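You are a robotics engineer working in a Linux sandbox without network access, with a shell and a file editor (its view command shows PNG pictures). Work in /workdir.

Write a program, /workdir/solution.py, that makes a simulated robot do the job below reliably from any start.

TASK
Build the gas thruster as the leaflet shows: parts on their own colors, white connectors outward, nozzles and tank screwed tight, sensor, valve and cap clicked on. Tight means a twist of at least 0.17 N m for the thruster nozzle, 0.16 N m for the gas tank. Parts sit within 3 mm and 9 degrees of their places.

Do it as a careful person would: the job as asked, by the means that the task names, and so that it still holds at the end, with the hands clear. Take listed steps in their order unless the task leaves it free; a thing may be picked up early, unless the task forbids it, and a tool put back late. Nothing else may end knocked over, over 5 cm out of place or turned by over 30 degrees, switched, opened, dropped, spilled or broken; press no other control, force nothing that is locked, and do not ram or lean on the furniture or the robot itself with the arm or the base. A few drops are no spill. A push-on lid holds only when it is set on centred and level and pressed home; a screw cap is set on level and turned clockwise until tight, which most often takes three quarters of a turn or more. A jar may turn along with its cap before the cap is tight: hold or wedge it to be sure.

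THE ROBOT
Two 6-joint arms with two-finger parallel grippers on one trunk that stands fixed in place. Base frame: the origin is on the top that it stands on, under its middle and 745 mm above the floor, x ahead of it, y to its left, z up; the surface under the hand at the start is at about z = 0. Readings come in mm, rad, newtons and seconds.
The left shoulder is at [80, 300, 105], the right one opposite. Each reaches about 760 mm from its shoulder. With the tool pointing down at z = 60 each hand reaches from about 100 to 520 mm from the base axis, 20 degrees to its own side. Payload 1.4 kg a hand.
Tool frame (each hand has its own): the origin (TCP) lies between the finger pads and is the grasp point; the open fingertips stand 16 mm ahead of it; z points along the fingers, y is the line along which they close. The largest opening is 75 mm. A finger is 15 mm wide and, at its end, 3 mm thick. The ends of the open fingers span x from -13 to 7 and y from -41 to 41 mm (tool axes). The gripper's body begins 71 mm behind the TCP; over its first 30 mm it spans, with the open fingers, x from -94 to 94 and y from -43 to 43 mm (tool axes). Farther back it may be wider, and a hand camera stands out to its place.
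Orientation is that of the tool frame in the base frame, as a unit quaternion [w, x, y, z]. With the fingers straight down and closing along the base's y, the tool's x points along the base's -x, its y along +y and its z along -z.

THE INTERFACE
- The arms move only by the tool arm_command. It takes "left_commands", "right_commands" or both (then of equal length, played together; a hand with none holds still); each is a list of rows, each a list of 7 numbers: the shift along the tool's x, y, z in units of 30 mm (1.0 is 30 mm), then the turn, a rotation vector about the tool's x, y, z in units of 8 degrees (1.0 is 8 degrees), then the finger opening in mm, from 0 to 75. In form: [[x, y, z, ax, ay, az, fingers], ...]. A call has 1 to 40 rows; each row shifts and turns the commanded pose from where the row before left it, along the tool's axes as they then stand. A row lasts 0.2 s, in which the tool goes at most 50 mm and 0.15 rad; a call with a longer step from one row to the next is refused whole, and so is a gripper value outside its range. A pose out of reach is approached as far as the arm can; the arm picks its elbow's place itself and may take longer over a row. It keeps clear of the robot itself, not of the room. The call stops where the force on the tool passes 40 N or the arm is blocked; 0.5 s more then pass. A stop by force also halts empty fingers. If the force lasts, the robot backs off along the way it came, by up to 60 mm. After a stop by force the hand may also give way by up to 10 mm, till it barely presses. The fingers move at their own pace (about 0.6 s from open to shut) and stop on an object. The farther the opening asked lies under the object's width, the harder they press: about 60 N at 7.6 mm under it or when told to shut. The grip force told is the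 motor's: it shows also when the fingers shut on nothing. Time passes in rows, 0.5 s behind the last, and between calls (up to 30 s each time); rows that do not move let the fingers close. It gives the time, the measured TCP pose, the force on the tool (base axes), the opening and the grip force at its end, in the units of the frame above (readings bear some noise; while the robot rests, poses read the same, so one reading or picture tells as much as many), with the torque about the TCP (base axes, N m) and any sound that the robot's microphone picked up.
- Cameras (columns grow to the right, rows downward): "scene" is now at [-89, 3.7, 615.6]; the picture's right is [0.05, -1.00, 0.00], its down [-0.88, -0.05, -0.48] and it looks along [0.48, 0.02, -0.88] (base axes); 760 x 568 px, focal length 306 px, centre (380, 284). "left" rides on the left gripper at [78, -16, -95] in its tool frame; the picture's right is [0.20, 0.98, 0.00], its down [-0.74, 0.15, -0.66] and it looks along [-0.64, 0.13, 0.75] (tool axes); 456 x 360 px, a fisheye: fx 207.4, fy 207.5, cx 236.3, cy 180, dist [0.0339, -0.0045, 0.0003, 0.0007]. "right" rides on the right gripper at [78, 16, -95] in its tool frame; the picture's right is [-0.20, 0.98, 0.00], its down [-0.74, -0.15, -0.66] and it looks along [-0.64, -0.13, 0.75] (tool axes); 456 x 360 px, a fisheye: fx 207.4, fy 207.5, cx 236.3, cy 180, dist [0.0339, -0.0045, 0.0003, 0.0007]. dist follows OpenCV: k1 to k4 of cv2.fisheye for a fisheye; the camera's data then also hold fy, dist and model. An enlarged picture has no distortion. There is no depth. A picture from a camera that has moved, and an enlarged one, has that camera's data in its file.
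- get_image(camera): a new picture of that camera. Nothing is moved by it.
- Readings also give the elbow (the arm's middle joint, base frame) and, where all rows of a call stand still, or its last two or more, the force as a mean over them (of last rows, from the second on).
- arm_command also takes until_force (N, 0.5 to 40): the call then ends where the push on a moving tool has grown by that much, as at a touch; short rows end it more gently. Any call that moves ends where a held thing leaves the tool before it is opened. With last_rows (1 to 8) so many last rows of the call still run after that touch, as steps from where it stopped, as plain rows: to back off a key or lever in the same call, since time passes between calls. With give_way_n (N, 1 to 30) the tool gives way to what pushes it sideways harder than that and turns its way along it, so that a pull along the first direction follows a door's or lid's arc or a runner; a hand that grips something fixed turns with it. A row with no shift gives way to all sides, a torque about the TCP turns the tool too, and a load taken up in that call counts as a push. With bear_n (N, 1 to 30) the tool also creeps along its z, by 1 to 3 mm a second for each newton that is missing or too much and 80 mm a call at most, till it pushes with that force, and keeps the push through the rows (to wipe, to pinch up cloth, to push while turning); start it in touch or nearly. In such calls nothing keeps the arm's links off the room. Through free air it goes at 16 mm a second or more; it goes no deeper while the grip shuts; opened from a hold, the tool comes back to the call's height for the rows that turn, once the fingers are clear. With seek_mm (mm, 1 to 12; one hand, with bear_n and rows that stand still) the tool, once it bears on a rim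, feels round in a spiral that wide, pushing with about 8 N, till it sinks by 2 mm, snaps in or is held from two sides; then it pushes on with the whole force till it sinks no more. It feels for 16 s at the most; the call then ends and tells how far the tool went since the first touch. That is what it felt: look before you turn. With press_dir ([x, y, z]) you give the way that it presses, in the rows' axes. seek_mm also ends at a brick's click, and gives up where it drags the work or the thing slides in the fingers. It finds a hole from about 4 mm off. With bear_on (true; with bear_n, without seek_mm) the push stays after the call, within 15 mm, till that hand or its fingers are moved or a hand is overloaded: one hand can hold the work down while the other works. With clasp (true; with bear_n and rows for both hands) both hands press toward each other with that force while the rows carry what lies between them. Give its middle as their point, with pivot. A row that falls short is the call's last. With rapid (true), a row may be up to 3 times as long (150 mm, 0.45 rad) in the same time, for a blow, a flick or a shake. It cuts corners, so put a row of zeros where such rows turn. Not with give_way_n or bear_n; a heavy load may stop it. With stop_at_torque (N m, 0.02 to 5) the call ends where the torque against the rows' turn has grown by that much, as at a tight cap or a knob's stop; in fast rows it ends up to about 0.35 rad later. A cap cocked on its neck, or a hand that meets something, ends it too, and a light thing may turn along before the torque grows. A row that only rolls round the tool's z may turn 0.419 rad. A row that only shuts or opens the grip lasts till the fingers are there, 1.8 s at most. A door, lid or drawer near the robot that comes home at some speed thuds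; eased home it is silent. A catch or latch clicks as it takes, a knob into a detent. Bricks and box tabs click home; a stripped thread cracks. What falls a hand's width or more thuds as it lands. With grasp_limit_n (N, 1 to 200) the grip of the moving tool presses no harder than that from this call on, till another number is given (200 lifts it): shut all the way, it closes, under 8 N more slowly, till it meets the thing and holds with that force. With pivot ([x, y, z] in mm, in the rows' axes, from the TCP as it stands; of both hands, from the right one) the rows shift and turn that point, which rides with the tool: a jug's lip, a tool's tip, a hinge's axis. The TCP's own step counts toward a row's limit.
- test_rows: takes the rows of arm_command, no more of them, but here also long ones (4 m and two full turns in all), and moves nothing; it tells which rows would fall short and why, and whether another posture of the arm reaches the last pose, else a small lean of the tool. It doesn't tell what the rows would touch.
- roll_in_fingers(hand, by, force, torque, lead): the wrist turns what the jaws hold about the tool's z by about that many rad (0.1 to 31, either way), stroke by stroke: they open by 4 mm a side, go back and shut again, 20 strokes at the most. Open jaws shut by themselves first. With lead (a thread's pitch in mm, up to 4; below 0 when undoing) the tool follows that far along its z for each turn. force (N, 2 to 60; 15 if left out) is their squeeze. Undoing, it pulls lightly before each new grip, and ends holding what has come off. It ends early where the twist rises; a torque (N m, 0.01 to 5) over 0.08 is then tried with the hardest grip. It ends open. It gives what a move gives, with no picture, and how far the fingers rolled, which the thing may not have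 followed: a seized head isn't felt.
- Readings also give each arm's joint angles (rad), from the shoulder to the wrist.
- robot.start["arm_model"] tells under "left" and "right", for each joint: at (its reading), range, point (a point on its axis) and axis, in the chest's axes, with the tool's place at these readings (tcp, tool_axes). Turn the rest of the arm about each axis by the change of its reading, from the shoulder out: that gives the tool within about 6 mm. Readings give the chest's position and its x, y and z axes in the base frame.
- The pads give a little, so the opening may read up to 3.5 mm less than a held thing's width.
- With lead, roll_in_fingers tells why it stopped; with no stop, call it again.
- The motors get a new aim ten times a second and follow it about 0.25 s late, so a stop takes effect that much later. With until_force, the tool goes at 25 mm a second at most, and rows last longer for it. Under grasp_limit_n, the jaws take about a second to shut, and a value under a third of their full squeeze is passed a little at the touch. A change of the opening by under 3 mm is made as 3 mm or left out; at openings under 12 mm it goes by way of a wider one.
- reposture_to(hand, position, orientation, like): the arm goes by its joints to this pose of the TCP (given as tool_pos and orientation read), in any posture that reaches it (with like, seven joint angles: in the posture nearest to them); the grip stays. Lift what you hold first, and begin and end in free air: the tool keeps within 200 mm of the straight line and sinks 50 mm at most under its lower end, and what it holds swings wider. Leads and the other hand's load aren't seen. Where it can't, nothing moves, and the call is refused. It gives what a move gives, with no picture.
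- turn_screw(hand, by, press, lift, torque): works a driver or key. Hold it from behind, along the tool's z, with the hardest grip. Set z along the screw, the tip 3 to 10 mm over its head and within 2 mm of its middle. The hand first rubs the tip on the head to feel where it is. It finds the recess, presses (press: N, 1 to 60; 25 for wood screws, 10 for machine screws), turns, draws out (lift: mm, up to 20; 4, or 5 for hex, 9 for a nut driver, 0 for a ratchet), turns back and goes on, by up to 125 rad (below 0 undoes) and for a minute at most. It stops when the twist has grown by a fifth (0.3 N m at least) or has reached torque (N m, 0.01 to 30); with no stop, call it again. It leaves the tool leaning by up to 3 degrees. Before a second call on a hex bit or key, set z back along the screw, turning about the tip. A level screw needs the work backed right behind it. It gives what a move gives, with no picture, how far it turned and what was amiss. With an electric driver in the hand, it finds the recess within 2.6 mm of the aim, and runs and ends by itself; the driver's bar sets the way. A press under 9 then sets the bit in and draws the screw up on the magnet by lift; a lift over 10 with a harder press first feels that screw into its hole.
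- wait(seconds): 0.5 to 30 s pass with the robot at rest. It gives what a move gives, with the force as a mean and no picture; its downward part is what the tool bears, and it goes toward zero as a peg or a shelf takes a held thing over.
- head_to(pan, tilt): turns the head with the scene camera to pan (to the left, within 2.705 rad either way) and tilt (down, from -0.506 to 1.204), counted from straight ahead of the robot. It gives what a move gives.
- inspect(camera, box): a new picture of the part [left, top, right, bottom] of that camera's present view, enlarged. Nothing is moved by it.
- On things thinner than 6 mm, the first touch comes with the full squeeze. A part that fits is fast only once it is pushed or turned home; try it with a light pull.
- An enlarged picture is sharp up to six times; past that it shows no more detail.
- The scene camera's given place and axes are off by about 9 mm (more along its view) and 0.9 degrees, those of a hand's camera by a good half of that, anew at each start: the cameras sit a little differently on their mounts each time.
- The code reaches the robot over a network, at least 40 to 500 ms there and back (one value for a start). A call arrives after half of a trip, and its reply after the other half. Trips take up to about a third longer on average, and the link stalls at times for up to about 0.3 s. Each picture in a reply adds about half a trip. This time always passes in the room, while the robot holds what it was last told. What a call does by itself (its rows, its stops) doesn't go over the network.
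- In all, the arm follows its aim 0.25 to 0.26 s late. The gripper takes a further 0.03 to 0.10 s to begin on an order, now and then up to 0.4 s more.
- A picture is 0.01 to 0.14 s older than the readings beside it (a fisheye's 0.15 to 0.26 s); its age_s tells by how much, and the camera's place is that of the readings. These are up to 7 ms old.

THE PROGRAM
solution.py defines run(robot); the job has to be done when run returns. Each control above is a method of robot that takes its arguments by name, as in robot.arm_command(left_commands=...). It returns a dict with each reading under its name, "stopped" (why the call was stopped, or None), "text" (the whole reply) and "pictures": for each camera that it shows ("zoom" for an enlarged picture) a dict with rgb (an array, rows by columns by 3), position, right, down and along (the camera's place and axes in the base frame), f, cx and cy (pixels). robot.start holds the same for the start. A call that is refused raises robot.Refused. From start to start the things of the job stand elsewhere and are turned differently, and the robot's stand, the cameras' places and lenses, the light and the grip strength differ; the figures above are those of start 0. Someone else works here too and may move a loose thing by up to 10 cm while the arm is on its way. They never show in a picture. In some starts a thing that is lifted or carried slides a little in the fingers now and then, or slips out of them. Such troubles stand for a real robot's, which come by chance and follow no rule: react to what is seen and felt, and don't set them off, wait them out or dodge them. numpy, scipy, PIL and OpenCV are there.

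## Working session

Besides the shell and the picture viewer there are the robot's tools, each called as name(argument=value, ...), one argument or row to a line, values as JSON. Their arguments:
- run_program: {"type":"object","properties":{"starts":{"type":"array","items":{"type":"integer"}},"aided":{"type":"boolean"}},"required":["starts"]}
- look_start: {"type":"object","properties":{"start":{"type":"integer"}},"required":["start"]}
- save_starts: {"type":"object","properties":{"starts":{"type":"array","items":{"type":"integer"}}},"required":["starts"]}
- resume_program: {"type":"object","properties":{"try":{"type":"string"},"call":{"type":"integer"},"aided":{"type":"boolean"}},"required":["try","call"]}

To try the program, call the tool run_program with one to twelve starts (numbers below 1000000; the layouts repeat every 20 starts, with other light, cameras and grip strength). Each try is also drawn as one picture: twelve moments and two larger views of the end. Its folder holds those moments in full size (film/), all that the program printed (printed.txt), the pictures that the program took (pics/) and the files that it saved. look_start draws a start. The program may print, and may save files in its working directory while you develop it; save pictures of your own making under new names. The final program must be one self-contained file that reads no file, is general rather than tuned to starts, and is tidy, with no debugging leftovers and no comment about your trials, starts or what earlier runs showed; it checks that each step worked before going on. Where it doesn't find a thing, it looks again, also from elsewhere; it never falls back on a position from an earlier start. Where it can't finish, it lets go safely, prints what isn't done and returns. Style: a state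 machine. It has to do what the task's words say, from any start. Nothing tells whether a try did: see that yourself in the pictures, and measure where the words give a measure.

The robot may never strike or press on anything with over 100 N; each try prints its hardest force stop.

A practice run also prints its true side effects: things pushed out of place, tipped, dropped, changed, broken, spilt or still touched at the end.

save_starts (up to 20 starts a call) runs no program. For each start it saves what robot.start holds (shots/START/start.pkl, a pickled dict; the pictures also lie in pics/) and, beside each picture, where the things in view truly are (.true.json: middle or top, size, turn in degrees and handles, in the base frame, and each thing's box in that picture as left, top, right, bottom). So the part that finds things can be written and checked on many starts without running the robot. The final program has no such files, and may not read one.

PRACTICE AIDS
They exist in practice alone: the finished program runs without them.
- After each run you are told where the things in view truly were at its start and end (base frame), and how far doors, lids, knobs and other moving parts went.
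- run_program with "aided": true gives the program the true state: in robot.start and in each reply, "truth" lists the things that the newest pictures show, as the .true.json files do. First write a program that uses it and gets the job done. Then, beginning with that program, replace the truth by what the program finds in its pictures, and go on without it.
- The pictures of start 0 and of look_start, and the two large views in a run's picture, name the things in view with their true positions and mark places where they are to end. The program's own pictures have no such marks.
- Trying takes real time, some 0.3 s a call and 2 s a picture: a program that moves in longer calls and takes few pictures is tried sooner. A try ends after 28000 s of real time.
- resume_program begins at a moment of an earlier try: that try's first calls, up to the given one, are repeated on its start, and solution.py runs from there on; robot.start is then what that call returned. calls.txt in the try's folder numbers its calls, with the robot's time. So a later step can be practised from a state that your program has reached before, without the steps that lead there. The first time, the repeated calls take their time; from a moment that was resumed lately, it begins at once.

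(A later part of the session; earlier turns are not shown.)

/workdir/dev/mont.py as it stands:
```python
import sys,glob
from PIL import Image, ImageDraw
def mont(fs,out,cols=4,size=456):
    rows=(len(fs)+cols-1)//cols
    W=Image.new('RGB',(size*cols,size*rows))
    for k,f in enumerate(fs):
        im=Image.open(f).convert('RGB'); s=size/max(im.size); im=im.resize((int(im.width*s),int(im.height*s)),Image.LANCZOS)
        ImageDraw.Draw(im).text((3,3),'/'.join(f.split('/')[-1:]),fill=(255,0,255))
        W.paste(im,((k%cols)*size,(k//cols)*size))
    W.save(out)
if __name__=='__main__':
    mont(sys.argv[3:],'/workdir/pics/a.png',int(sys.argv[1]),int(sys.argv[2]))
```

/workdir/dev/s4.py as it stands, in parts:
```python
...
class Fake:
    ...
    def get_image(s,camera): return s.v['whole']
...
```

run_program(
  starts=[42,43,44,46,50,52,56,58],
  aided=true,
)

```text
start 42: the program ran to its end; ended at 1324 s after 819 calls; force stops 0; side effects: none; picture: runs/024_start42/film.png
truly, at the start (base frame, mm): thruster manifold middle [204.0, 79.0, 24.0], turned -66.0 degrees; blue valve coil middle [323.0, 559.0, 12.0], turned -114.0 degrees; blue valve coil middle [414.0, 204.0, 12.0], turned -179.0 degrees; green valve coil middle [233.0, 278.0, 12.0], turned 72.0 degrees; green valve coil middle [451.0, 275.0, 12.0], turned -115.0 degrees; bronze filter middle [188.0, 290.0, 18.0], turned 141.0 degrees; heater collar middle [258.0, -155.0, 14.0], turned -143.0 degrees; thruster nozzle middle [380.0, 585.0, 17.0], turned -153.0 degrees; thruster nozzle middle [412.0, 407.0, 17.0], turned 130.0 degrees; thruster nozzle middle [337.0, 113.0, 17.0], turned -19.0 degrees; thruster nozzle middle [352.0, 222.0, 17.0], turned -8.0 degrees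; gas tank middle [499.0, -139.0, 49.0], turned -149.0 degrees; pressure sensor middle [339.0, 359.0, 17.0], turned 7.0 degrees; relief valve middle [405.0, 106.0, 14.0], turned 107.0 degrees; fill port cap middle [415.0, 49.0, 10.0], turned 128.0 degrees; leaflet middle [629.0, 170.0, 133.0], turned -90.0 degrees
truly, at the end (base frame, mm): thruster manifold middle [205.0, 80.0, 24.0], turned -68.0 degrees; blue valve coil middle [139.0, 126.0, 26.0], turned 111.0 degrees; blue valve coil middle [221.0, 158.0, 26.0], turned 111.0 degrees; green valve coil middle [189.0, 2.0, 26.0], turned -68.0 degrees; green valve coil middle [270.0, 35.0, 26.0], turned -69.0 degrees; heater collar middle [204.0, 80.0, 50.0], turned -122.0 degrees; thruster nozzle middle [141.0, 121.0, 55.0], turned -89.0 degrees; thruster nozzle middle [222.0, 154.0, 55.0], turned 165.0 degrees; thruster nozzle middle [269.0, 39.0, 55.0], turned 17.0 degrees; thruster nozzle middle [187.0, 6.0, 55.0], turned 9.0 degrees; gas tank middle [205.0, 80.0, 63.0], turned -34.0 degrees; pressure sensor middle [151.0, 79.0, 31.0], turned -77.0 degrees; relief valve middle [251.0, 99.0, 28.0], turned -142.0 degrees; fill port cap middle [165.0, 44.0, 24.0], turned 89.0 degrees; yellow plug middle [293.0, -538.0, 7.0], turned -90.0 degrees; leaflet middle [629.0, 170.0, 133.0], turned -90.0 degrees
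The thruster is built.

start 43: the program ran to its end; ended at 1717 s after 1094 calls; force stops 0; side effects: none; picture: runs/024_start43/film.png
truly, at the start (base frame, mm): thruster manifold middle [278.0, -404.0, 24.0], turned 163.0 degrees; blue valve coil middle [151.0, -248.0, 12.0], turned -70.0 degrees; blue valve coil middle [434.0, -67.0, 12.0], turned 121.0 degrees; green valve coil middle [447.0, -635.0, 12.0], turned 147.0 degrees; green valve coil middle [298.0, -550.0, 12.0], turned -24.0 degrees; bronze filter middle [364.0, -264.0, 18.0], turned -144.0 degrees; thruster nozzle middle [459.0, -168.0, 17.0], turned -149.0 degrees; thruster nozzle middle [306.0, 94.0, 17.0], turned 110.0 degrees; thruster nozzle middle [291.0, -608.0, 17.0], turned 35.0 degrees; thruster nozzle middle [392.0, -618.0, 17.0], turned -14.0 degrees; gas tank middle [438.0, -489.0, 49.0], turned 16.0 degrees; pressure sensor middle [377.0, 67.0, 17.0], turned -24.0 degrees; relief valve middle [384.0, -131.0, 14.0], turned -80.0 degrees; fill port cap middle [206.0, -237.0, 10.0], turned -120.0 degrees; scorched rotor middle [245.0, 330.0, 8.0], turned -90.0 degrees; leaflet middle [464.0, 580.0, 133.0], turned -90.0 degrees
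truly, at the end (base frame, mm): thruster manifold middle [278.0, -402.0, 24.0], turned 161.0 degrees; blue valve coil middle [327.0, -465.0, 26.0], turned -19.0 degrees; blue valve coil middle [355.0, -382.0, 26.0], turned -19.0 degrees; green valve coil middle [201.0, -422.0, 26.0], turned 161.0 degrees; green valve coil middle [230.0, -339.0, 26.0], turned 161.0 degrees; heater collar middle [279.0, -402.0, 50.0], turned -162.0 degrees; thruster nozzle middle [234.0, -340.0, 55.0], turned -5.0 degrees; thruster nozzle middle [205.0, -424.0, 55.0], turned -134.0 degrees; thruster nozzle middle [351.0, -381.0, 55.0], turned -149.0 degrees; thruster nozzle middle [323.0, -464.0, 55.0], turned -167.0 degrees; gas tank middle [278.0, -402.0, 63.0], turned 90.0 degrees; pressure sensor middle [312.0, -361.0, 31.0], turned -103.0 degrees; relief valve middle [262.0, -449.0, 28.0], turned -158.0 degrees; fill port cap middle [276.0, -349.0, 24.0], turned -138.0 degrees; scorched rotor middle [245.0, 330.0, 8.0], turned -90.0 degrees; leaflet middle [464.0, 580.0, 133.0], turned -90.0 degrees
Trouble: the blue coil lies another way than it seemed.
Trouble: the blue coil or something by it is in the way of the fingers.
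Trouble: the blue coil did not come between the fingers.
The thruster is built.

start 44: the program ran to its end; ended at 1388 s after 857 calls; force stops 0; side effects: none; picture: runs/024_start44/film.png
truly, at the start (base frame, mm): thruster manifold middle [280.0, -336.0, 24.0], turned -38.0 degrees; blue valve coil middle [318.0, -94.0, 12.0], turned 91.0 degrees; blue valve coil middle [380.0, -265.0, 12.0], turned -75.0 degrees; green valve coil middle [521.0, -269.0, 12.0], turned 41.0 degrees; green valve coil middle [393.0, -466.0, 12.0], turned -5.0 degrees; bronze filter middle [193.0, -177.0, 18.0], turned 54.0 degrees; heater collar middle [671.0, -334.0, 14.0], turned -166.0 degrees; thruster nozzle middle [384.0, -85.0, 17.0], turned 10.0 degrees; thruster nozzle middle [175.0, -114.0, 17.0], turned -61.0 degrees; thruster nozzle middle [389.0, 17.0, 17.0], turned 148.0 degrees; thruster nozzle middle [689.0, -487.0, 17.0], turned -172.0 degrees; gas tank middle [420.0, -166.0, 49.0], turned 74.0 degrees; pressure sensor middle [112.0, -131.0, 17.0], turned -10.0 degrees; relief valve middle [291.0, -178.0, 14.0], turned 19.0 degrees; fill port cap middle [466.0, -118.0, 10.0], turned -162.0 degrees; leaflet middle [610.0, -10.0, 133.0], turned -44.0 degrees
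truly, at the end (base frame, mm): thruster manifold middle [279.0, -337.0, 24.0], turned -39.0 degrees; blue valve coil middle [200.0, -329.0, 26.0], turned 141.0 degrees; blue valve coil middle [255.0, -261.0, 26.0], turned 141.0 degrees; green valve coil middle [358.0, -345.0, 26.0], turned -39.0 degrees; green valve coil middle [303.0, -413.0, 26.0], turned -39.0 degrees; heater collar middle [279.0, -337.0, 50.0], turned -146.0 degrees; thruster nozzle middle [355.0, -342.0, 55.0], turned -31.0 degrees; thruster nozzle middle [300.0, -410.0, 55.0], turned -84.0 degrees; thruster nozzle middle [259.0, -264.0, 55.0], turned 125.0 degrees; thruster nozzle middle [203.0, -332.0, 55.0], turned 103.0 degrees; gas tank middle [279.0, -337.0, 63.0], turned 19.0 degrees; pressure sensor middle [233.0, -364.0, 31.0], turned -95.0 degrees; relief valve middle [311.0, -298.0, 28.0], turned -4.0 degrees; fill port cap middle [263.0, -388.0, 24.0], turned -51.0 degrees
The thruster is built.

start 46: the program ran to its end; ended at 1670 s after 1136 calls; force stops 0; side effects: none; picture: runs/024_start46/film.png
truly, at the start (base frame, mm): thruster manifold middle [178.0, 125.0, 24.0], turned 47.0 degrees; blue valve coil middle [435.0, 76.0, 12.0], turned -103.0 degrees; blue valve coil middle [310.0, 300.0, 12.0], turned 155.0 degrees; green valve coil middle [164.0, -241.0, 12.0], turned -111.0 degrees; green valve coil middle [346.0, -332.0, 12.0], turned 118.0 degrees; bronze filter middle [328.0, 383.0, 18.0], turned -131.0 degrees; heater collar middle [124.0, -163.0, 14.0], turned -160.0 degrees; thruster nozzle middle [377.0, 266.0, 17.0], turned 172.0 degrees; thruster nozzle middle [313.0, 546.0, 17.0], turned 173.0 degrees; thruster nozzle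 middle [342.0, 42.0, 17.0], turned -85.0 degrees; thruster nozzle middle [362.0, 121.0, 17.0], turned 131.0 degrees; gas tank middle [464.0, -213.0, 49.0], turned 180.0 degrees; pressure sensor middle [446.0, 278.0, 17.0], turned -142.0 degrees; fill port cap middle [334.0, -225.0, 10.0], turned -105.0 degrees; leaflet middle [579.0, 103.0, 133.0], turned -89.0 degrees; yellow plug middle [243.0, -588.0, 7.0], turned -90.0 degrees
truly, at the end (base frame, mm): thruster manifold middle [176.0, 125.0, 24.0], turned 47.0 degrees; blue valve coil middle [98.0, 107.0, 26.0], turned -134.0 degrees; blue valve coil middle [162.0, 47.0, 26.0], turned -134.0 degrees; green valve coil middle [190.0, 203.0, 26.0], turned 46.0 degrees; green valve coil middle [254.0, 143.0, 26.0], turned 42.0 degrees; bronze filter middle [176.0, 125.0, 32.0], turned 170.0 degrees; heater collar middle [177.0, 125.0, 50.0], turned -8.0 degrees; thruster nozzle middle [250.0, 140.0, 55.0], turned -160.0 degrees; thruster nozzle middle [165.0, 50.0, 55.0], turned 157.0 degrees; thruster nozzle middle [101.0, 110.0, 55.0], turned 35.0 degrees; thruster nozzle middle [186.0, 200.0, 55.0], turned -173.0 degrees; gas tank middle [176.0, 125.0, 63.0], turned -74.0 degrees; pressure sensor middle [199.0, 77.0, 31.0], turned -6.0 degrees; relief valve middle [139.0, 159.0, 28.0], turned -84.0 degrees; fill port cap middle [225.0, 105.0, 24.0], turned 151.0 degrees; yellow plug middle [243.0, -588.0, 7.0], turned -90.0 degrees
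Trouble: the collar or something by it is in the way of the fingers.
The thruster is built.

start 50: the program ran to its end; ended at 94 s after 81 calls; force stops 0; side effects: none; picture: runs/024_start50/film.png
truly, at the start (base frame, mm): thruster manifold middle [228.0, 195.0, 24.0], turned 169.0 degrees; blue valve coil middle [626.0, 140.0, 12.0], turned 111.0 degrees; blue valve coil middle [404.0, 260.0, 12.0], turned 46.0 degrees; green valve coil middle [350.0, 312.0, 12.0], turned 37.0 degrees; green valve coil middle [92.0, -77.0, 12.0], turned -4.0 degrees; bronze filter middle [455.0, 375.0, 18.0], turned -139.0 degrees; heater collar middle [8.0, -120.0, 14.0], turned -68.0 degrees; thruster nozzle middle [513.0, 250.0, 17.0], turned 102.0 degrees; thruster nozzle middle [447.0, 297.0, 17.0], turned -53.0 degrees; thruster nozzle middle [213.0, -92.0, 17.0], turned -132.0 degrees; thruster nozzle middle [246.0, -3.0, 17.0], turned 42.0 degrees; gas tank middle [117.0, 23.0, 49.0], turned 25.0 degrees; pressure sensor middle [463.0, 132.0, 17.0], turned 65.0 degrees; relief valve middle [625.0, 228.0, 14.0], turned -73.0 degrees; fill port cap middle [391.0, 139.0, 10.0], turned -26.0 degrees; leaflet middle [458.0, -75.0, 133.0], turned -134.0 degrees
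truly, at the end (base frame, mm): thruster manifold middle [228.0, 195.0, 24.0], turned 169.0 degrees; blue valve coil middle [626.0, 140.0, 12.0], turned 111.0 degrees; blue valve coil middle [404.0, 260.0, 12.0], turned 46.0 degrees; green valve coil middle [350.0, 312.0, 12.0], turned 37.0 degrees; green valve coil middle [92.0, -77.0, 12.0], turned -4.0 degrees; bronze filter middle [455.0, 375.0, 18.0], turned -139.0 degrees; heater collar middle [8.0, -120.0, 14.0], turned -68.0 degrees; thruster nozzle middle [513.0, 250.0, 17.0], turned 102.0 degrees; thruster nozzle middle [447.0, 297.0, 17.0], turned -53.0 degrees; thruster nozzle middle [213.0, -92.0, 17.0], turned -132.0 degrees; thruster nozzle middle [246.0, -3.0, 17.0], turned 42.0 degrees; gas tank middle [117.0, 23.0, 49.0], turned 25.0 degrees; pressure sensor middle [463.0, 132.0, 17.0], turned 65.0 degrees; relief valve middle [625.0, 228.0, 14.0], turned -73.0 degrees; fill port cap middle [391.0, 139.0, 10.0], turned -26.0 degrees; leaflet middle [458.0, -75.0, 133.0], turned -134.0 degrees
Trouble: the right arm fell short.
Trouble: the right arm fell short.
Trouble: the right arm fell short.
Trouble: the right arm fell short.
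Trouble: the right arm fell short.
Trouble: the right arm fell short.
Trouble: the right arm fell short.
Trouble: the right arm fell short.
Trouble: the right arm fell short.
Trouble: the right arm fell short.
Trouble: the right arm fell short.
Trouble: the right arm fell short.
Trouble: the right arm fell short.
Trouble: the right arm fell short.
Trouble: the right arm fell short.
Trouble: the right arm fell short.
Not done: blue coil, blue coil, green coil, green coil, nozzle, nozzle, nozzle, nozzle, cap, valve, sensor, filter, tank, collar

start 52: the program ran to its end; ended at 1710 s after 1007 calls; force stops 0; side effects: none; picture: runs/024_start52/film.png
truly, at the start (base frame, mm): thruster manifold middle [330.0, 107.0, 24.0], turned -179.0 degrees; blue valve coil middle [568.0, 372.0, 12.0], turned 143.0 degrees; blue valve coil middle [312.0, 236.0, 12.0], turned 37.0 degrees; green valve coil middle [155.0, -105.0, 12.0], turned 48.0 degrees; green valve coil middle [335.0, -343.0, 12.0], turned 5.0 degrees; bronze filter middle [296.0, 392.0, 18.0], turned 154.0 degrees; heater collar middle [151.0, 42.0, 14.0], turned 75.0 degrees; thruster nozzle middle [322.0, 322.0, 17.0], turned -10.0 degrees; thruster nozzle middle [400.0, 323.0, 17.0], turned 35.0 degrees; thruster nozzle middle [236.0, -162.0, 17.0], turned -103.0 degrees; thruster nozzle middle [360.0, -240.0, 17.0], turned -88.0 degrees; gas tank middle [278.0, -233.0, 49.0], turned -133.0 degrees; pressure sensor middle [371.0, 412.0, 17.0], turned -85.0 degrees; relief valve middle [204.0, 233.0, 14.0], turned -54.0 degrees; fill port cap middle [408.0, 6.0, 10.0], turned 25.0 degrees; leaflet middle [547.0, 98.0, 133.0], turned -86.0 degrees
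truly, at the end (base frame, mm): thruster manifold middle [331.0, 110.0, 24.0], turned 179.0 degrees; blue valve coil middle [396.0, 64.0, 26.0], turned -3.0 degrees; blue valve coil middle [398.0, 152.0, 26.0], turned -3.0 degrees; green valve coil middle [265.0, 155.0, 26.0], turned 178.0 degrees; green valve coil middle [264.0, 68.0, 26.0], turned 177.0 degrees; bronze filter middle [331.0, 110.0, 32.0], turned 47.0 degrees; heater collar middle [331.0, 111.0, 50.0], turned 88.0 degrees; thruster nozzle middle [268.0, 67.0, 55.0], turned -30.0 degrees; thruster nozzle middle [270.0, 155.0, 55.0], turned -89.0 degrees; thruster nozzle middle [392.0, 65.0, 55.0], turned -48.0 degrees; thruster nozzle middle [394.0, 153.0, 55.0], turned 55.0 degrees; gas tank middle [331.0, 110.0, 63.0], turned -123.0 degrees; pressure sensor middle [351.0, 160.0, 31.0], turned 138.0 degrees; relief valve middle [330.0, 60.0, 28.0], turned -131.0 degrees; fill port cap middle [313.0, 160.0, 24.0], turned 157.0 degrees; yellow plug middle [243.0, -588.0, 7.0], turned -90.0 degrees
Trouble: the blue coil did not come between the fingers.
Trouble: the tank has left the fingers.
The thruster is built.

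start 56: the program ran to its end; ended at 1859 s after 1131 calls; force stops 0; side effects: none; picture: runs/024_start56/film.png
truly, at the start (base frame, mm): thruster manifold middle [384.0, -116.0, 24.0], turned -123.0 degrees; blue valve coil middle [324.0, 51.0, 12.0], turned 19.0 degrees; blue valve coil middle [142.0, 104.0, 12.0], turned 94.0 degrees; green valve coil middle [602.0, -237.0, 12.0], turned 74.0 degrees; green valve coil middle [634.0, -283.0, 12.0], turned 42.0 degrees; bronze filter middle [181.0, -142.0, 18.0], turned 83.0 degrees; heater collar middle [486.0, -511.0, 14.0], turned 60.0 degrees; thruster nozzle middle [300.0, -259.0, 17.0], turned 128.0 degrees; thruster nozzle middle [244.0, -221.0, 17.0], turned 35.0 degrees; thruster nozzle middle [466.0, -347.0, 17.0], turned 118.0 degrees; thruster nozzle middle [366.0, -354.0, 17.0], turned 86.0 degrees; gas tank middle [519.0, -307.0, 49.0], turned 149.0 degrees; pressure sensor middle [126.0, -158.0, 17.0], turned 37.0 degrees; relief valve middle [342.0, 102.0, 14.0], turned -100.0 degrees; leaflet middle [607.0, -1.0, 133.0], turned -45.0 degrees; scorched rotor middle [-131.0, 194.0, 8.0], turned -45.0 degrees
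truly, at the end (base frame, mm): thruster manifold middle [381.0, -119.0, 24.0], turned -126.0 degrees; blue valve coil middle [455.0, -92.0, 26.0], turned 54.0 degrees; blue valve coil middle [385.0, -39.0, 26.0], turned 53.0 degrees; green valve coil middle [377.0, -198.0, 26.0], turned -127.0 degrees; green valve coil middle [306.0, -147.0, 26.0], turned -128.0 degrees; heater collar middle [380.0, -119.0, 50.0], turned -96.0 degrees; thruster nozzle middle [308.0, -143.0, 55.0], turned -134.0 degrees; thruster nozzle middle [379.0, -195.0, 55.0], turned 72.0 degrees; thruster nozzle middle [453.0, -95.0, 55.0], turned -52.0 degrees; thruster nozzle middle [382.0, -43.0, 55.0], turned -130.0 degrees; gas tank middle [381.0, -119.0, 63.0], turned -111.0 degrees; pressure sensor middle [352.0, -74.0, 31.0], turned -118.0 degrees; relief valve middle [421.0, -149.0, 28.0], turned 74.0 degrees; fill port cap middle [329.0, -105.0, 24.0], turned -85.0 degrees; leaflet middle [607.0, -1.0, 133.0], turned -45.0 degrees
Trouble: the green coil lies another way than it seemed.
Trouble: the sensor or something by it is in the way of the fingers.
Trouble: the filter is not where it was.
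The thruster is built.

start 58: the program ran to its end; ended at 362 s after 225 calls; force stops 0; side effects: none; picture: runs/024_start58/film.png
truly, at the start (base frame, mm): thruster manifold middle [495.0, -248.0, 24.0], turned -136.0 degrees; blue valve coil middle [501.0, -89.0, 12.0], turned 49.0 degrees; blue valve coil middle [273.0, -81.0, 12.0], turned 22.0 degrees; green valve coil middle [411.0, -484.0, 12.0], turned -97.0 degrees; green valve coil middle [615.0, -195.0, 12.0], turned -87.0 degrees; bronze filter middle [362.0, -25.0, 18.0], turned 179.0 degrees; heater collar middle [524.0, -465.0, 14.0], turned 100.0 degrees; thruster nozzle middle [401.0, -381.0, 17.0], turned -173.0 degrees; thruster nozzle middle [356.0, 159.0, 17.0], turned -174.0 degrees; thruster nozzle middle [204.0, -74.0, 17.0], turned 125.0 degrees; thruster nozzle middle [361.0, -341.0, 17.0], turned -37.0 degrees; gas tank middle [730.0, -325.0, 49.0], turned -113.0 degrees; pressure sensor middle [432.0, -35.0, 17.0], turned -162.0 degrees; relief valve middle [322.0, -59.0, 14.0], turned -91.0 degrees; fill port cap middle [650.0, -397.0, 10.0], turned -109.0 degrees; leaflet middle [607.0, -1.0, 133.0], turned -45.0 degrees
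truly, at the end (base frame, mm): thruster manifold middle [495.0, -248.0, 24.0], turned -136.0 degrees; blue valve coil middle [513.0, -171.0, 26.0], turned 42.0 degrees; blue valve coil middle [311.0, -80.0, 12.0], turned -105.0 degrees; green valve coil middle [416.0, -263.0, 26.0], turned -137.0 degrees; green valve coil middle [477.0, -326.0, 26.0], turned -137.0 degrees; bronze filter middle [362.0, -25.0, 18.0], turned 179.0 degrees; heater collar middle [524.0, -465.0, 14.0], turned 100.0 degrees; thruster nozzle middle [401.0, -381.0, 17.0], turned -173.0 degrees; thruster nozzle middle [356.0, 159.0, 17.0], turned -174.0 degrees; thruster nozzle middle [204.0, -74.0, 17.0], turned 125.0 degrees; thruster nozzle middle [361.0, -341.0, 17.0], turned -37.0 degrees; gas tank middle [730.0, -325.0, 49.0], turned -113.0 degrees; pressure sensor middle [432.0, -35.0, 17.0], turned -162.0 degrees; relief valve middle [315.0, -45.0, 9.0], turned -155.0 degrees; fill port cap middle [650.0, -397.0, 10.0], turned -109.0 degrees; leaflet middle [607.0, -1.0, 133.0], turned -45.0 degrees
Trouble: the blue coil lies another way than it seemed.
Trouble: the blue coil does not sit in the fingers as it should.
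Trouble: the blue coil has left the fingers.
Trouble: no way is found to bring a blue coil to its place.
Trouble: no way is found to bring a blue coil to its place.
Trouble: no way is found to bring a blue coil to its place.
Trouble: no way is found to bring a blue coil to its place.
Trouble: no way is found to bring a blue coil to its place.
Trouble: no way is found to bring a blue coil to its place.
Trouble: no way is found to bring a blue coil to its place.
Trouble: no way is found to bring a blue coil to its place.
Trouble: no way is found to bring a blue coil to its place.
Trouble: no way is found to bring a blue coil to its place.
Trouble: no way is found to bring a blue coil to its place.
Trouble: no way is found to bring a blue coil to its place.
Trouble: no way is found to bring a blue coil to its place.
Trouble: no way is found to bring a blue coil to its place.
Trouble: no way is found to bring a blue coil to its place.
Trouble: no way is found to bring a blue coil to its place.
Not done: blue coil, nozzle, nozzle, nozzle, nozzle, cap, valve, sensor, filter, tank, collar
```

```bash
cd /workdir; ls -ld --time-style=full-iso runs/024_*/log.txt | cut -c30-; echo; grep -n -B6 -m2 TROUBLE runs/024_start50/log.txt | cut -c1-260; echo; grep -n -A28 "lies another" runs/024_start58/log.txt | cut -c1-230 | head -70
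```

```text
3 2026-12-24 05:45:17.399821792 +0000 runs/024_start42/log.txt
3 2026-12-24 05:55:01.058074146 +0000 runs/024_start43/log.txt
4 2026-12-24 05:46:26.293799468 +0000 runs/024_start44/log.txt
8 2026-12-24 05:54:39.278300478 +0000 runs/024_start46/log.txt
1 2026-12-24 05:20:50.067962399 +0000 runs/024_start50/log.txt
9 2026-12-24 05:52:17.500042008 +0000 runs/024_start52/log.txt
3 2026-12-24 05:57:09.925865270 +0000 runs/024_start56/log.txt
5 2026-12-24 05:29:37.399984641 +0000 runs/024_start58/log.txt

7-[8 0s]   found scene green coil(91,-78) m0.92 -green coil
8-[9 0s]   found scene sensor(468,129) m0.93 nozzle(454,294) m0.81 nozzle(520,247) m0.79 blue coil(634,132) m0.78 cap(397,136) m0.76 valve(632,224) m0.70 -sensor -nozzle -nozzle -cap
9-[13 0s]   found scene collar(12,-121) m0.87
10-[14 0s]   found scene nozzle(520,247) m0.79 filter(462,372) m0.79 valve(632,224) m0.71 -filter -nozzle -valve
11-[35 33s]   found scene filter(462,373) m0.80 -filter
12-[41 43s]   found scene green coil(353,307) m0.84 -green coil
13:[46 52s] TROUBLE the right arm fell short
14-[46 52s] == RECOVER
15-[46 52s] == TAKE_STOCK
16-[47 53s]   take_aim moved [-4.15  2.07  0.24 -0.24  0.26 -0.1 ] F [-2.6  1.4 -2. ] Tz -0.03
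17:[48 55s] TROUBLE the right arm fell short

69:[127 168s] TROUBLE the blue coil lies another way than it seemed
70-[127 168s] == RECOVER
71-[130 173s] == TAKE_STOCK
72-[131 178s] == CHOOSE
73-[131 178s] plan_leg 0.6s blue coil r tilt27 lev20 spin0 slant at[271. -75.] c5.0 -> r tilt27 lev20 spin0 at[ 576. -223.] c5.7 SEAT
74-[131 178s] == FETCH
75-[134 183s] check r blue coil s0.89 n119 moved [-0.1   0.22 -0.16] local [-0.07  0.52 -0.45 -0.33  0.05 -0.16]
76-[143 192s] close_on gap 23.0 grip vs plan [5.53 0.01 2.03]
77-[146 195s] check_load FAILED: the blue coil does not sit in the fingers as it should s0.12 n13
78-[146 195s] TROUBLE the blue coil does not sit in the fingers as it should
79-[146 195s] == RECOVER
80-[147 197s] == TAKE_STOCK
81-[148 201s] == PUT_BACK
82-[150 209s]    * arm_command {} stopped in row 11 (right hand): the held thing left the tool; the commanded pose is now the measured one {}
83-[150 209s] TROUBLE the blue coil has left the fingers
84-[150 209s] == RECOVER
85-[153 213s] == TAKE_STOCK
86-[154 216s] == SEARCH
87-[155 216s]   found scene blue coil(315,-67) LYING m0.87 nozzle(411,-371) m0.82 -valve -nozzle
88-[156 216s]   found scene blue coil(315,-67) LYING m0.87 -blue coil
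89-[166 216s]   found scene cap(660,-381) m0.90 tank(738,-307) m0.76 -cap -tank
90-[188 274s]   found scene nozzle(370,-331) m0.82 -nozzle
91-[188 274s] == TAKE_STOCK
92-[188 274s] == SEARCH
93-[189 274s]   found scene valve(317,-35) LYING m0.61
94-[189 274s] == TAKE_STOCK
95-[189 274s] == CHOOSE
96-[189 274s] plan_leg 4.9s green coil r tilt27 lev20 spin90 across at[ 620. -174.] c6.1 -> r tilt27 lev20 spin90 across at[ 488. -310.] c9.0 SEAT
97-[189 274s] == FETCH
```

```bash
cd /workdir && sed -n 1,22p runs/024_start50/log.txt | cut -c1-200; sed -n 36,50p runs/024_start50/calls.txt | cut -c1-200; sed -n 55,70p runs/024_start58/log.txt | cut -c1-230; python3 dev/mont.py 4 456 runs/024_start58/o_0127.jpg runs/024_start58/o_0134.jpg runs/024_start58/o_0146.jpg runs/024_start50/film/$(ls runs/024_start50/film | tail -1); ls runs/024_start50/film
```

```text
[0 0s] == FIND_KIT
[1 0s] find_leaflet True
[3 0s] find_manifold True s1.00 n434 (array([232.99, 192.82,  20.87]), np.float64(169.0))
[3 0s] == SEARCH
[4 0s]   found scene green coil(91,-78) m0.90 nozzle(250,-6) m0.87 nozzle(216,-94) m0.77 tank(121,21) m0.49
[5 0s]   found scene blue coil(407,254) m1.00 sensor(468,129) m0.92 green coil(353,306) m0.84 nozzle(453,294) m0.81 nozzle(519,246) m0.78 filter(461,372) m0.76 cap(396,136) m0.74
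[8 0s]   found scene green coil(91,-78) m0.92 -green coil
[9 0s]   found scene sensor(468,129) m0.93 nozzle(454,294) m0.81 nozzle(520,247) m0.79 blue coil(634,132) m0.78 cap(397,136) m0.76 valve(632,224) m0.70 -sensor -nozzle -nozzle -cap
[13 0s]   found scene collar(12,-121) m0.87
[14 0s]   found scene nozzle(520,247) m0.79 filter(462,372) m0.79 valve(632,224) m0.71 -filter -nozzle -valve
[35 33s]   found scene filter(462,373) m0.80 -filter
[41 43s]   found scene green coil(353,307) m0.84 -green coil
[46 52s] TROUBLE the right arm fell short
[46 52s] == RECOVER
[46 52s] == TAKE_STOCK
[47 53s]   take_aim moved [-4.15  2.07  0.24 -0.24  0.26 -0.1 ] F [-2.6  1.4 -2. ] Tz -0.03
[48 55s] TROUBLE the right arm fell short
[48 55s] == RECOVER
[48 55s] == TAKE_STOCK
[49 56s]   take_aim moved [-4.26  1.94  0.69  0.12 -0.03 -0.4 ] F [-2.8  0.5 -4.8] Tz -0.01
[50 57s] TROUBLE the right arm fell short
[50 57s] == RECOVER
36 33.9 s inspect
37 34.8 s reposture_to
38 39.2 s arm_command
39 40.0 s reposture_to
40 42.8 s arm_command
41 43.0 s inspect
42 43.5 s inspect
43 44.5 s reposture_to
44 47.7 s arm_command
45 48.6 s reposture_to
46 52.5 s arm_command
47 53.4 s reposture_to
48 55.0 s arm_command
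49 55.8 s reposture_to
50 57.4 s arm_command
[114 141s] sink to -7.0 () {'first': 8} calls 3 foot [ 0.47 -0.5  22.92] lead [  1.89  -0.4  -10.79] F [4.8 1.  7.7] Tz -0.02
[115 147s] wiggle 7.0 foot [-0.42 -0.08 19.88] lead [ 0.42 -0.07  0.04]
[118 151s] sink to -7.0 () {} calls 3 foot [ 0.65  0.01 -0.66] lead [-0.53 -0.24 -6.33] F [2.7 0.9 4.2] Tz 0.0
[118 151s] == FASTEN
[121 155s] == VERIFY
[122 155s]  check r manifold s0.93 n352 moved [0.38 0.32 0.  ] local [ 0.04  0.   -0.19 -0.   -0.07  0.  ]
[123 155s] check_seat s0.83 n69 [ 0.3   0.64 -0.57  0.04  0.17 -2.02]
[123 155s] == TICK_OFF
[123 155s] == TAKE_STOCK
[124 159s] == CHOOSE
[124 159s] plan_leg 4.6s blue coil r tilt27 lev20 spin270 across at[271. -75.] c4.1 -> r tilt27 lev20 spin270 across at[ 576. -223.] c10.2 SEAT
[124 159s] == FETCH
[127 168s]    lookalike [  0.   0.   0.  -0.  -0. -90.] s0.72 -> 0.85
[127 168s] check r blue coil s0.85 n114 moved [  0.11  -0.67 -90.29] local [-0.12  0.61 -0.71 -0.72  0.27 -0.  ]
[127 168s] TROUBLE the blue coil lies another way than it seemed
[127 168s] == RECOVER
00_0s.png
01_2s.png
02_8s.png
03_19s.png
04_33s.png
05_39s.png
06_53s.png
07_58s.png
08_70s.png
09_83s.png
10_89s.png
11_94s.png
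```

View /workdir/pics/a.png

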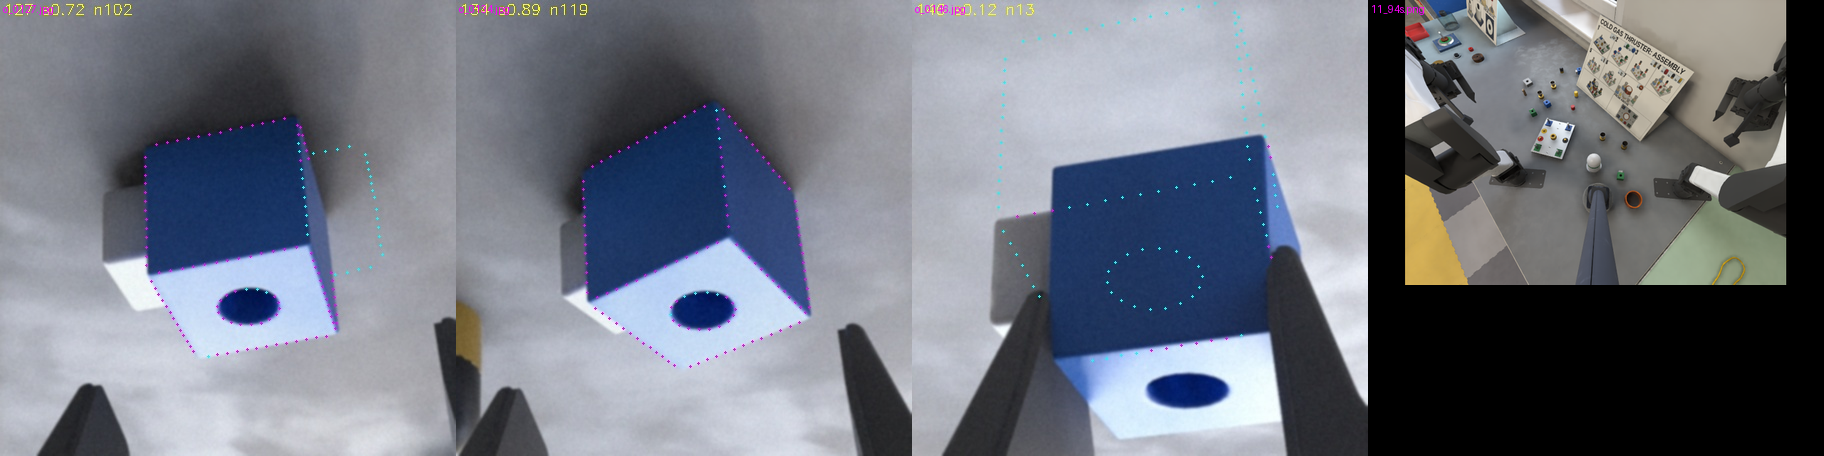

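```bash
cd /workdir && cat > dev/q.py <<'EOF'

def run(robot):
    s=robot.start
    for k in ('right_joint angles','right_tool_pos','right_orientation','right_wrist_force','right_wrist_torque','left_joint angles','stopped'): print(k,s.get(k))
    print(s['text'][:600])
    r=robot.get_image(camera='scene'); r=robot.get_image(camera='right')
EOF
cp dev/q.py solution.py
```

```text
(no output)
```

resume_program(
  try="024_start50",
  call=46,
  aided=true,
)

```text
start 50: the program ran to its end; ended at 53 s after 2 calls; force stops 0; side effects: none; picture: runs/025_start50/film.png
truly, at the start (base frame, mm): thruster manifold middle [228.0, 195.0, 24.0], turned 169.0 degrees; blue valve coil middle [626.0, 140.0, 12.0], turned 111.0 degrees; blue valve coil middle [404.0, 260.0, 12.0], turned 46.0 degrees; green valve coil middle [350.0, 312.0, 12.0], turned 37.0 degrees; green valve coil middle [92.0, -77.0, 12.0], turned -4.0 degrees; bronze filter middle [455.0, 375.0, 18.0], turned -139.0 degrees; heater collar middle [8.0, -120.0, 14.0], turned -68.0 degrees; thruster nozzle middle [513.0, 250.0, 17.0], turned 102.0 degrees; thruster nozzle middle [447.0, 297.0, 17.0], turned -53.0 degrees; thruster nozzle middle [213.0, -92.0, 17.0], turned -132.0 degrees; thruster nozzle middle [246.0, -3.0, 17.0], turned 42.0 degrees; gas tank middle [117.0, 23.0, 49.0], turned 25.0 degrees; pressure sensor middle [463.0, 132.0, 17.0], turned 65.0 degrees; relief valve middle [625.0, 228.0, 14.0], turned -73.0 degrees; fill port cap middle [391.0, 139.0, 10.0], turned -26.0 degrees; leaflet middle [458.0, -75.0, 133.0], turned -134.0 degrees
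truly, at the end (base frame, mm): thruster manifold middle [228.0, 195.0, 24.0], turned 169.0 degrees; blue valve coil middle [626.0, 140.0, 12.0], turned 111.0 degrees; blue valve coil middle [404.0, 260.0, 12.0], turned 46.0 degrees; green valve coil middle [350.0, 312.0, 12.0], turned 37.0 degrees; green valve coil middle [92.0, -77.0, 12.0], turned -4.0 degrees; bronze filter middle [455.0, 375.0, 18.0], turned -139.0 degrees; heater collar middle [8.0, -120.0, 14.0], turned -68.0 degrees; thruster nozzle middle [513.0, 250.0, 17.0], turned 102.0 degrees; thruster nozzle middle [447.0, 297.0, 17.0], turned -53.0 degrees; thruster nozzle middle [213.0, -92.0, 17.0], turned -132.0 degrees; thruster nozzle middle [246.0, -3.0, 17.0], turned 42.0 degrees; gas tank middle [117.0, 23.0, 49.0], turned 25.0 degrees; pressure sensor middle [463.0, 132.0, 17.0], turned 65.0 degrees; relief valve middle [625.0, 228.0, 14.0], turned -73.0 degrees; fill port cap middle [391.0, 139.0, 10.0], turned -26.0 degrees; leaflet middle [458.0, -75.0, 133.0], turned -134.0 degrees
right_joint angles [-0.384, -0.51, 0.0, 1.834, 1.297, 1.606, 0.023]
right_tool_pos [239.5, -377.9, 223.2]
right_orientation [0.25, 0.2, 0.945, -0.063]
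right_wrist_force [-18.6, 16.0, 14.6]
right_wrist_torque [-2.87, -2.2, -0.75]
left_joint angles [-0.695, -0.396, 0.0, 1.899, 1.204, 1.583, 0.016]
stopped None
time_s: 52.5
left_tool_pos: [228.0, 441.8, 189.0]
left_orientation: [0.202, -0.341, 0.915, 0.078]
left_wrist_force: [0.1, -0.2, -0.4]
left_mean force: [0.08, -0.76, -0.27]
left_wrist_torque: [0.03, 0.05, 0.14]
left_finger_gap: 74.9
left_grasp_force: 0.0
left_joint angles: [-0.695, -0.396, 0.0, 1.899, 1.204, 1.583, 0.016]
left_elbow: [-3.0, 247.2, 348.9]
right_tool_pos: [239.5, -377.9, 223.2]
right_orientation: [0.25, 0.2, 0.945, -0.063]
right_wrist_force: [-18.6, 16.0, 14.6]
right_mean force: [-19.74, 15.46, 15.21]
right_wrist_torque: [-2.87, -2.2, -0.75]
right_finger_gap: 74.2
right_grasp_for
```

```bash
cd /workdir; ls; ls src dev; wc -l src/*.py; cat dev/mk.sh; cat dev/trace.py
```

```text
dev
pics
runs
shots
solution.py
src
src_old
start0
dev:
a20.py
aid.py
base.py
cal0.pkl
cal0.py
cal1.py
cal2.py
e1.py
e10.py
e11.py
e12.py
e13.py
e2.py
e20.py
e3.py
e4.py
e5.py
e6.py
e7.py
e8.py
e9.py
fr.py
fr2.py
fr3.py
geo0.py
grip0.py
grip1.py
hue.py
k0.py
k1.pkl
k1.py
k9.py
lib.py
mk.sh
mont.py
p0.py
prof.py
q.py
rec.py
s0.py
s1.py
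s1_0.pkl
s1_1.pkl
s2.py
s3.py
s4.py
s5.py
s6.py
self0.py
self1.py
self2.py
self3.py
self4.py
short.py
stub.py
tank.py
tiles.py
trace.py
util.py
v0.py
v1.py

src:
00_header.py
10_geometry.py
20_shapes.py
25_parts.py
30_vision.py
40_kinematics.py
50_robot.py
60_world.py
65_sighting.py
70_survey.py
80_planning.py
85_handling.py
87_fitting.py
90_job.py
    12 src/00_header.py
    76 src/10_geometry.py
   199 src/20_shapes.py
   213 src/25_parts.py
   167 src/30_vision.py
   120 src/40_kinematics.py
   274 src/50_robot.py
   213 src/60_world.py
   101 src/65_sighting.py
   207 src/70_survey.py
   314 src/80_planning.py
   159 src/85_handling.py
   137 src/87_fitting.py
   218 src/90_job.py
  2410 total
#!/bin/bash
cd /workdir; cat src/*.py "$@" > solution.py && (cd /tmp && python3 -c "import sys; sys.path.insert(0,'/workdir'); import solution" ) && wc -l solution.py

# ======== dev tracing
import pickle, json, time as _time
np.set_printoptions(precision=2,suppress=True,linewidth=170)
_LOG=open('log.txt','w'); _N=[0]; _RIG=[None]; _DEPTH=[0]; _QUIET=[0]
def say(*a):
    r=_RIG[0]; print('[%d %.0fs]'%(_N[0],r.readings['time_s'] if r else 0)+' '*_DEPTH[0],*a,file=_LOG,flush=True)
_call=Rig.call
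def _traced(self,name,**k):
    _RIG[0]=self; _N[0]+=1
    r=_call(self,name,**k)
    if 'truth' in r:
        self.truth=r['truth']
        if r.get('pictures'): json.dump(r['truth'],open('t_%04d.json'%_N[0],'w'))
    extra={a:b for a,b in r.items() if not a.startswith(('left','right','chest','head','stopped in')) and 'of its own' not in a and a not in('pictures','truth','text','time_s','stopped')}
    extra.pop('taken',0); extra.pop('stops so far',0)
    if r.get('stopped') or extra:
        say('   *',name,{a:b for a,b in k.items() if not a.endswith('commands')},str(r.get('stopped'))[:150],extra)
    self.last=r
    return r
Rig.call=_traced
def _overlay(pic,shape,frame,blockers,tag):
    im=np.clip(pic.rgb,0,255).astype(np.uint8).copy()
    P,N,C,u,st=pic.trace(shape,frame,blockers)
    if len(u):
        off,s=find_edges(pic,u,unit(st),C,3)
        for a,o,k in zip(u,off,s): cv2.circle(im,tuple(np.int32(a)),1,(255,0,255) if abs(o)<1.2 and k>.015 else (0,255,255),-1)
    cv2.putText(im,tag,(3,14),0,.5,(255,255,0),1)
    cv2.imwrite('o_%04d.jpg'%_N[0],im[...,::-1])
_fit=fit
def fit(pics,shape,frame,dev,blockers=(),*a,**k):
    f=_fit(pics,shape,frame,dev,blockers,*a,**k)
    if getattr(fit,'n',-1)!=_N[0] or f.support*min(f.count,60)>fit.last.support*min(fit.last.count,60):
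        if not _QUIET[0]: _overlay(pics[0],shape,f.frame,blockers,'%d s%.2f n%d'%(_N[0],f.support,f.count))
        fit.last=f; fit.n=_N[0]
    return f
def tw(t): return np.r_[t[:3],np.degrees(t[3:])]
def _sn(): return 's%.2f n%d'%(fit.last.support,fit.last.count) if hasattr(fit,'last') else ''
def _wrap(name,after=None,before=None):
    f=globals()[name]
    def g(*a,**k):
        b=before(*a,**k) if before else None
        _DEPTH[0]+=1
        try: r=f(*a,**k)
        except Trouble as e: _DEPTH[0]-=1; say(name,'FAILED:',e,_sn() if 'check' in name else ''); raise
        _DEPTH[0]-=1
        if after: say(name,*after(r,b,*a,**k))
        return r
    globals()[name]=g
def hs(h): return f'{h.arm.name[0]} tilt{h.grasp.tilt} lev{h.grasp.level} spin{h.grasp.spin}'+(' across' if h.grasp.across else '')+(' slant' if h.grasp.slant else '')+(' tips' if h.grasp.depth!=PADS else '')+(f' stroke{np.degrees(h.stroke):.0f}' if h.stroke else '')+f' at{h.place[:2,3].round()} c{h.cost:.1f}'
def _FT(arm): return 'F',np.array(arm.reading('wrist_force')),'Tz',arm.reading('wrist_torque')[2]
_wrap('check',lambda r,b,world,arm,thing,*a,**k:(arm.name[0],thing.kind.name,_sn(),'moved',tw(difference(thing.frame,b))[[0,1,5]],'local',tw(difference(r,thing.frame))),lambda world,arm,thing,*a,**k:thing.frame)
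_wrap('check_load',lambda r,b,world,arm:(arm.load.kind.name,_sn(),'gap',arm.reading('finger_gap'),'change',tw(difference(arm.grip,b))),lambda world,arm:arm.grip)
_wrap('check_seat',lambda r,b,*a:(_sn(),r is not None and tw(difference(r,a[3].home))))
_wrap('close_on',lambda r,b,arm,part,grasp:('gap',arm.reading('finger_gap'),'grip vs plan',tw(difference(arm.grip,inverse(grasp.frame)))[:3]))
_wrap('sink',lambda r,b,arm,target,bottom,*a,**k:('to',bottom,a,k,'calls',_N[0]-b,'foot',foot_offset(arm,target),'lead',arm.lead[:3],*_FT(arm)),lambda *a,**k:_N[0])
_wrap('wiggle',lambda r,b,arm,target,reach:(reach,'foot',foot_offset(arm,target),'lead',arm.lead[:3]))
_wrap('comes_off',lambda r,b,arm:(r,(arm.tool-b)[:3,3]),lambda arm:arm.tool)
_wrap('click',lambda r,b,arm,n:('calls',_N[0]-b),lambda arm,n:_N[0])
_adv=Stroke.advance
def _advance(self,step,**k):
    b=self.arm.tool; s=self.swept; r=_adv(self,step,**k)
    say('  turn %.0f/%.0f total %.0f'%(np.degrees(self.swept-s),np.degrees(step),np.degrees(self.part.screwed)),'moved',(self.arm.tool-b)[:3,3],'lag %.1f'%np.degrees(self.arm.lead[5]),*_FT(self.arm)); return r
Stroke.advance=_advance
for _n in ('plan_leg','plan_regrip'): _wrap(_n,lambda r,b,*a:('%.1fs'%(_time.process_time()-b),r.part.kind.name,hs(r.take),'->',hs(r.leave),'SEAT' if r.leave.seat else 'STOP'),lambda *a:_time.process_time())
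_ease=Arm.ease_to
def _ease_to(self,aim,rest=0):
    b=self.tool; r=_ease(self,aim,rest)
    if rest: say('  ease moved',tw(difference(self.tool,b)),'lead',self.lead[:3],*_FT(self))
    return r
Arm.ease_to=_ease_to
_take_aim=Arm.take_aim
def _take_aim_(self):
    b=self.tool; _take_aim(self); d=tw(difference(self.tool,b))
    if np.abs(d[:3]).max()>2.5: say('  take_aim moved',d,*_FT(self))
Arm.take_aim=_take_aim_
def _state(n):
    f=getattr(Job,n)
    def g(self):
        say('==',n.upper())
        try: return f(self)
        except Trouble as e: say('TROUBLE',e); raise
    g.__name__=n; setattr(Job,n,g)
for _n,_f in list(vars(Job).items()):
    if callable(_f) and _n not in('run','__init__') and _f.__code__.co_argcount==1 and _f.__code__.co_name==_n: _state(_n)

_examine=examine
def examine(world,picture):
    before=list(world.parts); _QUIET[0]=1; _examine(world,picture); _QUIET[0]=0
    new=[p for p in world.parts if p not in before]
    if new:
        say('  found',picture.camera.name,*['%s(%.0f,%.0f)%s m%.2f'%(p.kind.name,*p.centre[:2],'' if p.frame[2,2]>.7 else ' UPSIDE' if p.frame[2,2]<-.7 else ' LYING',p.merit) for p in new],*['-'+p.kind.name for p in before if p not in world.parts])
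_wrap('find_manifold',lambda r,b,world:(r,_sn(),r and (world.manifold.centre,np.degrees(yaw_of(world.manifold.frame)).round())))
_wrap('find_leaflet',lambda r,b,world:(r,))
_apart=tell_apart
def tell_apart(world,picture,part,found,blockers):
    b=part.frame; _QUIET[0]=1; r=_apart(world,picture,part,found,blockers); _QUIET[0]=0
    if not np.allclose(b,part.frame): say('  lookalike',tw(difference(part.frame,b)),'s%.2f -> %.2f'%(found.support,r.support))
    return r
```

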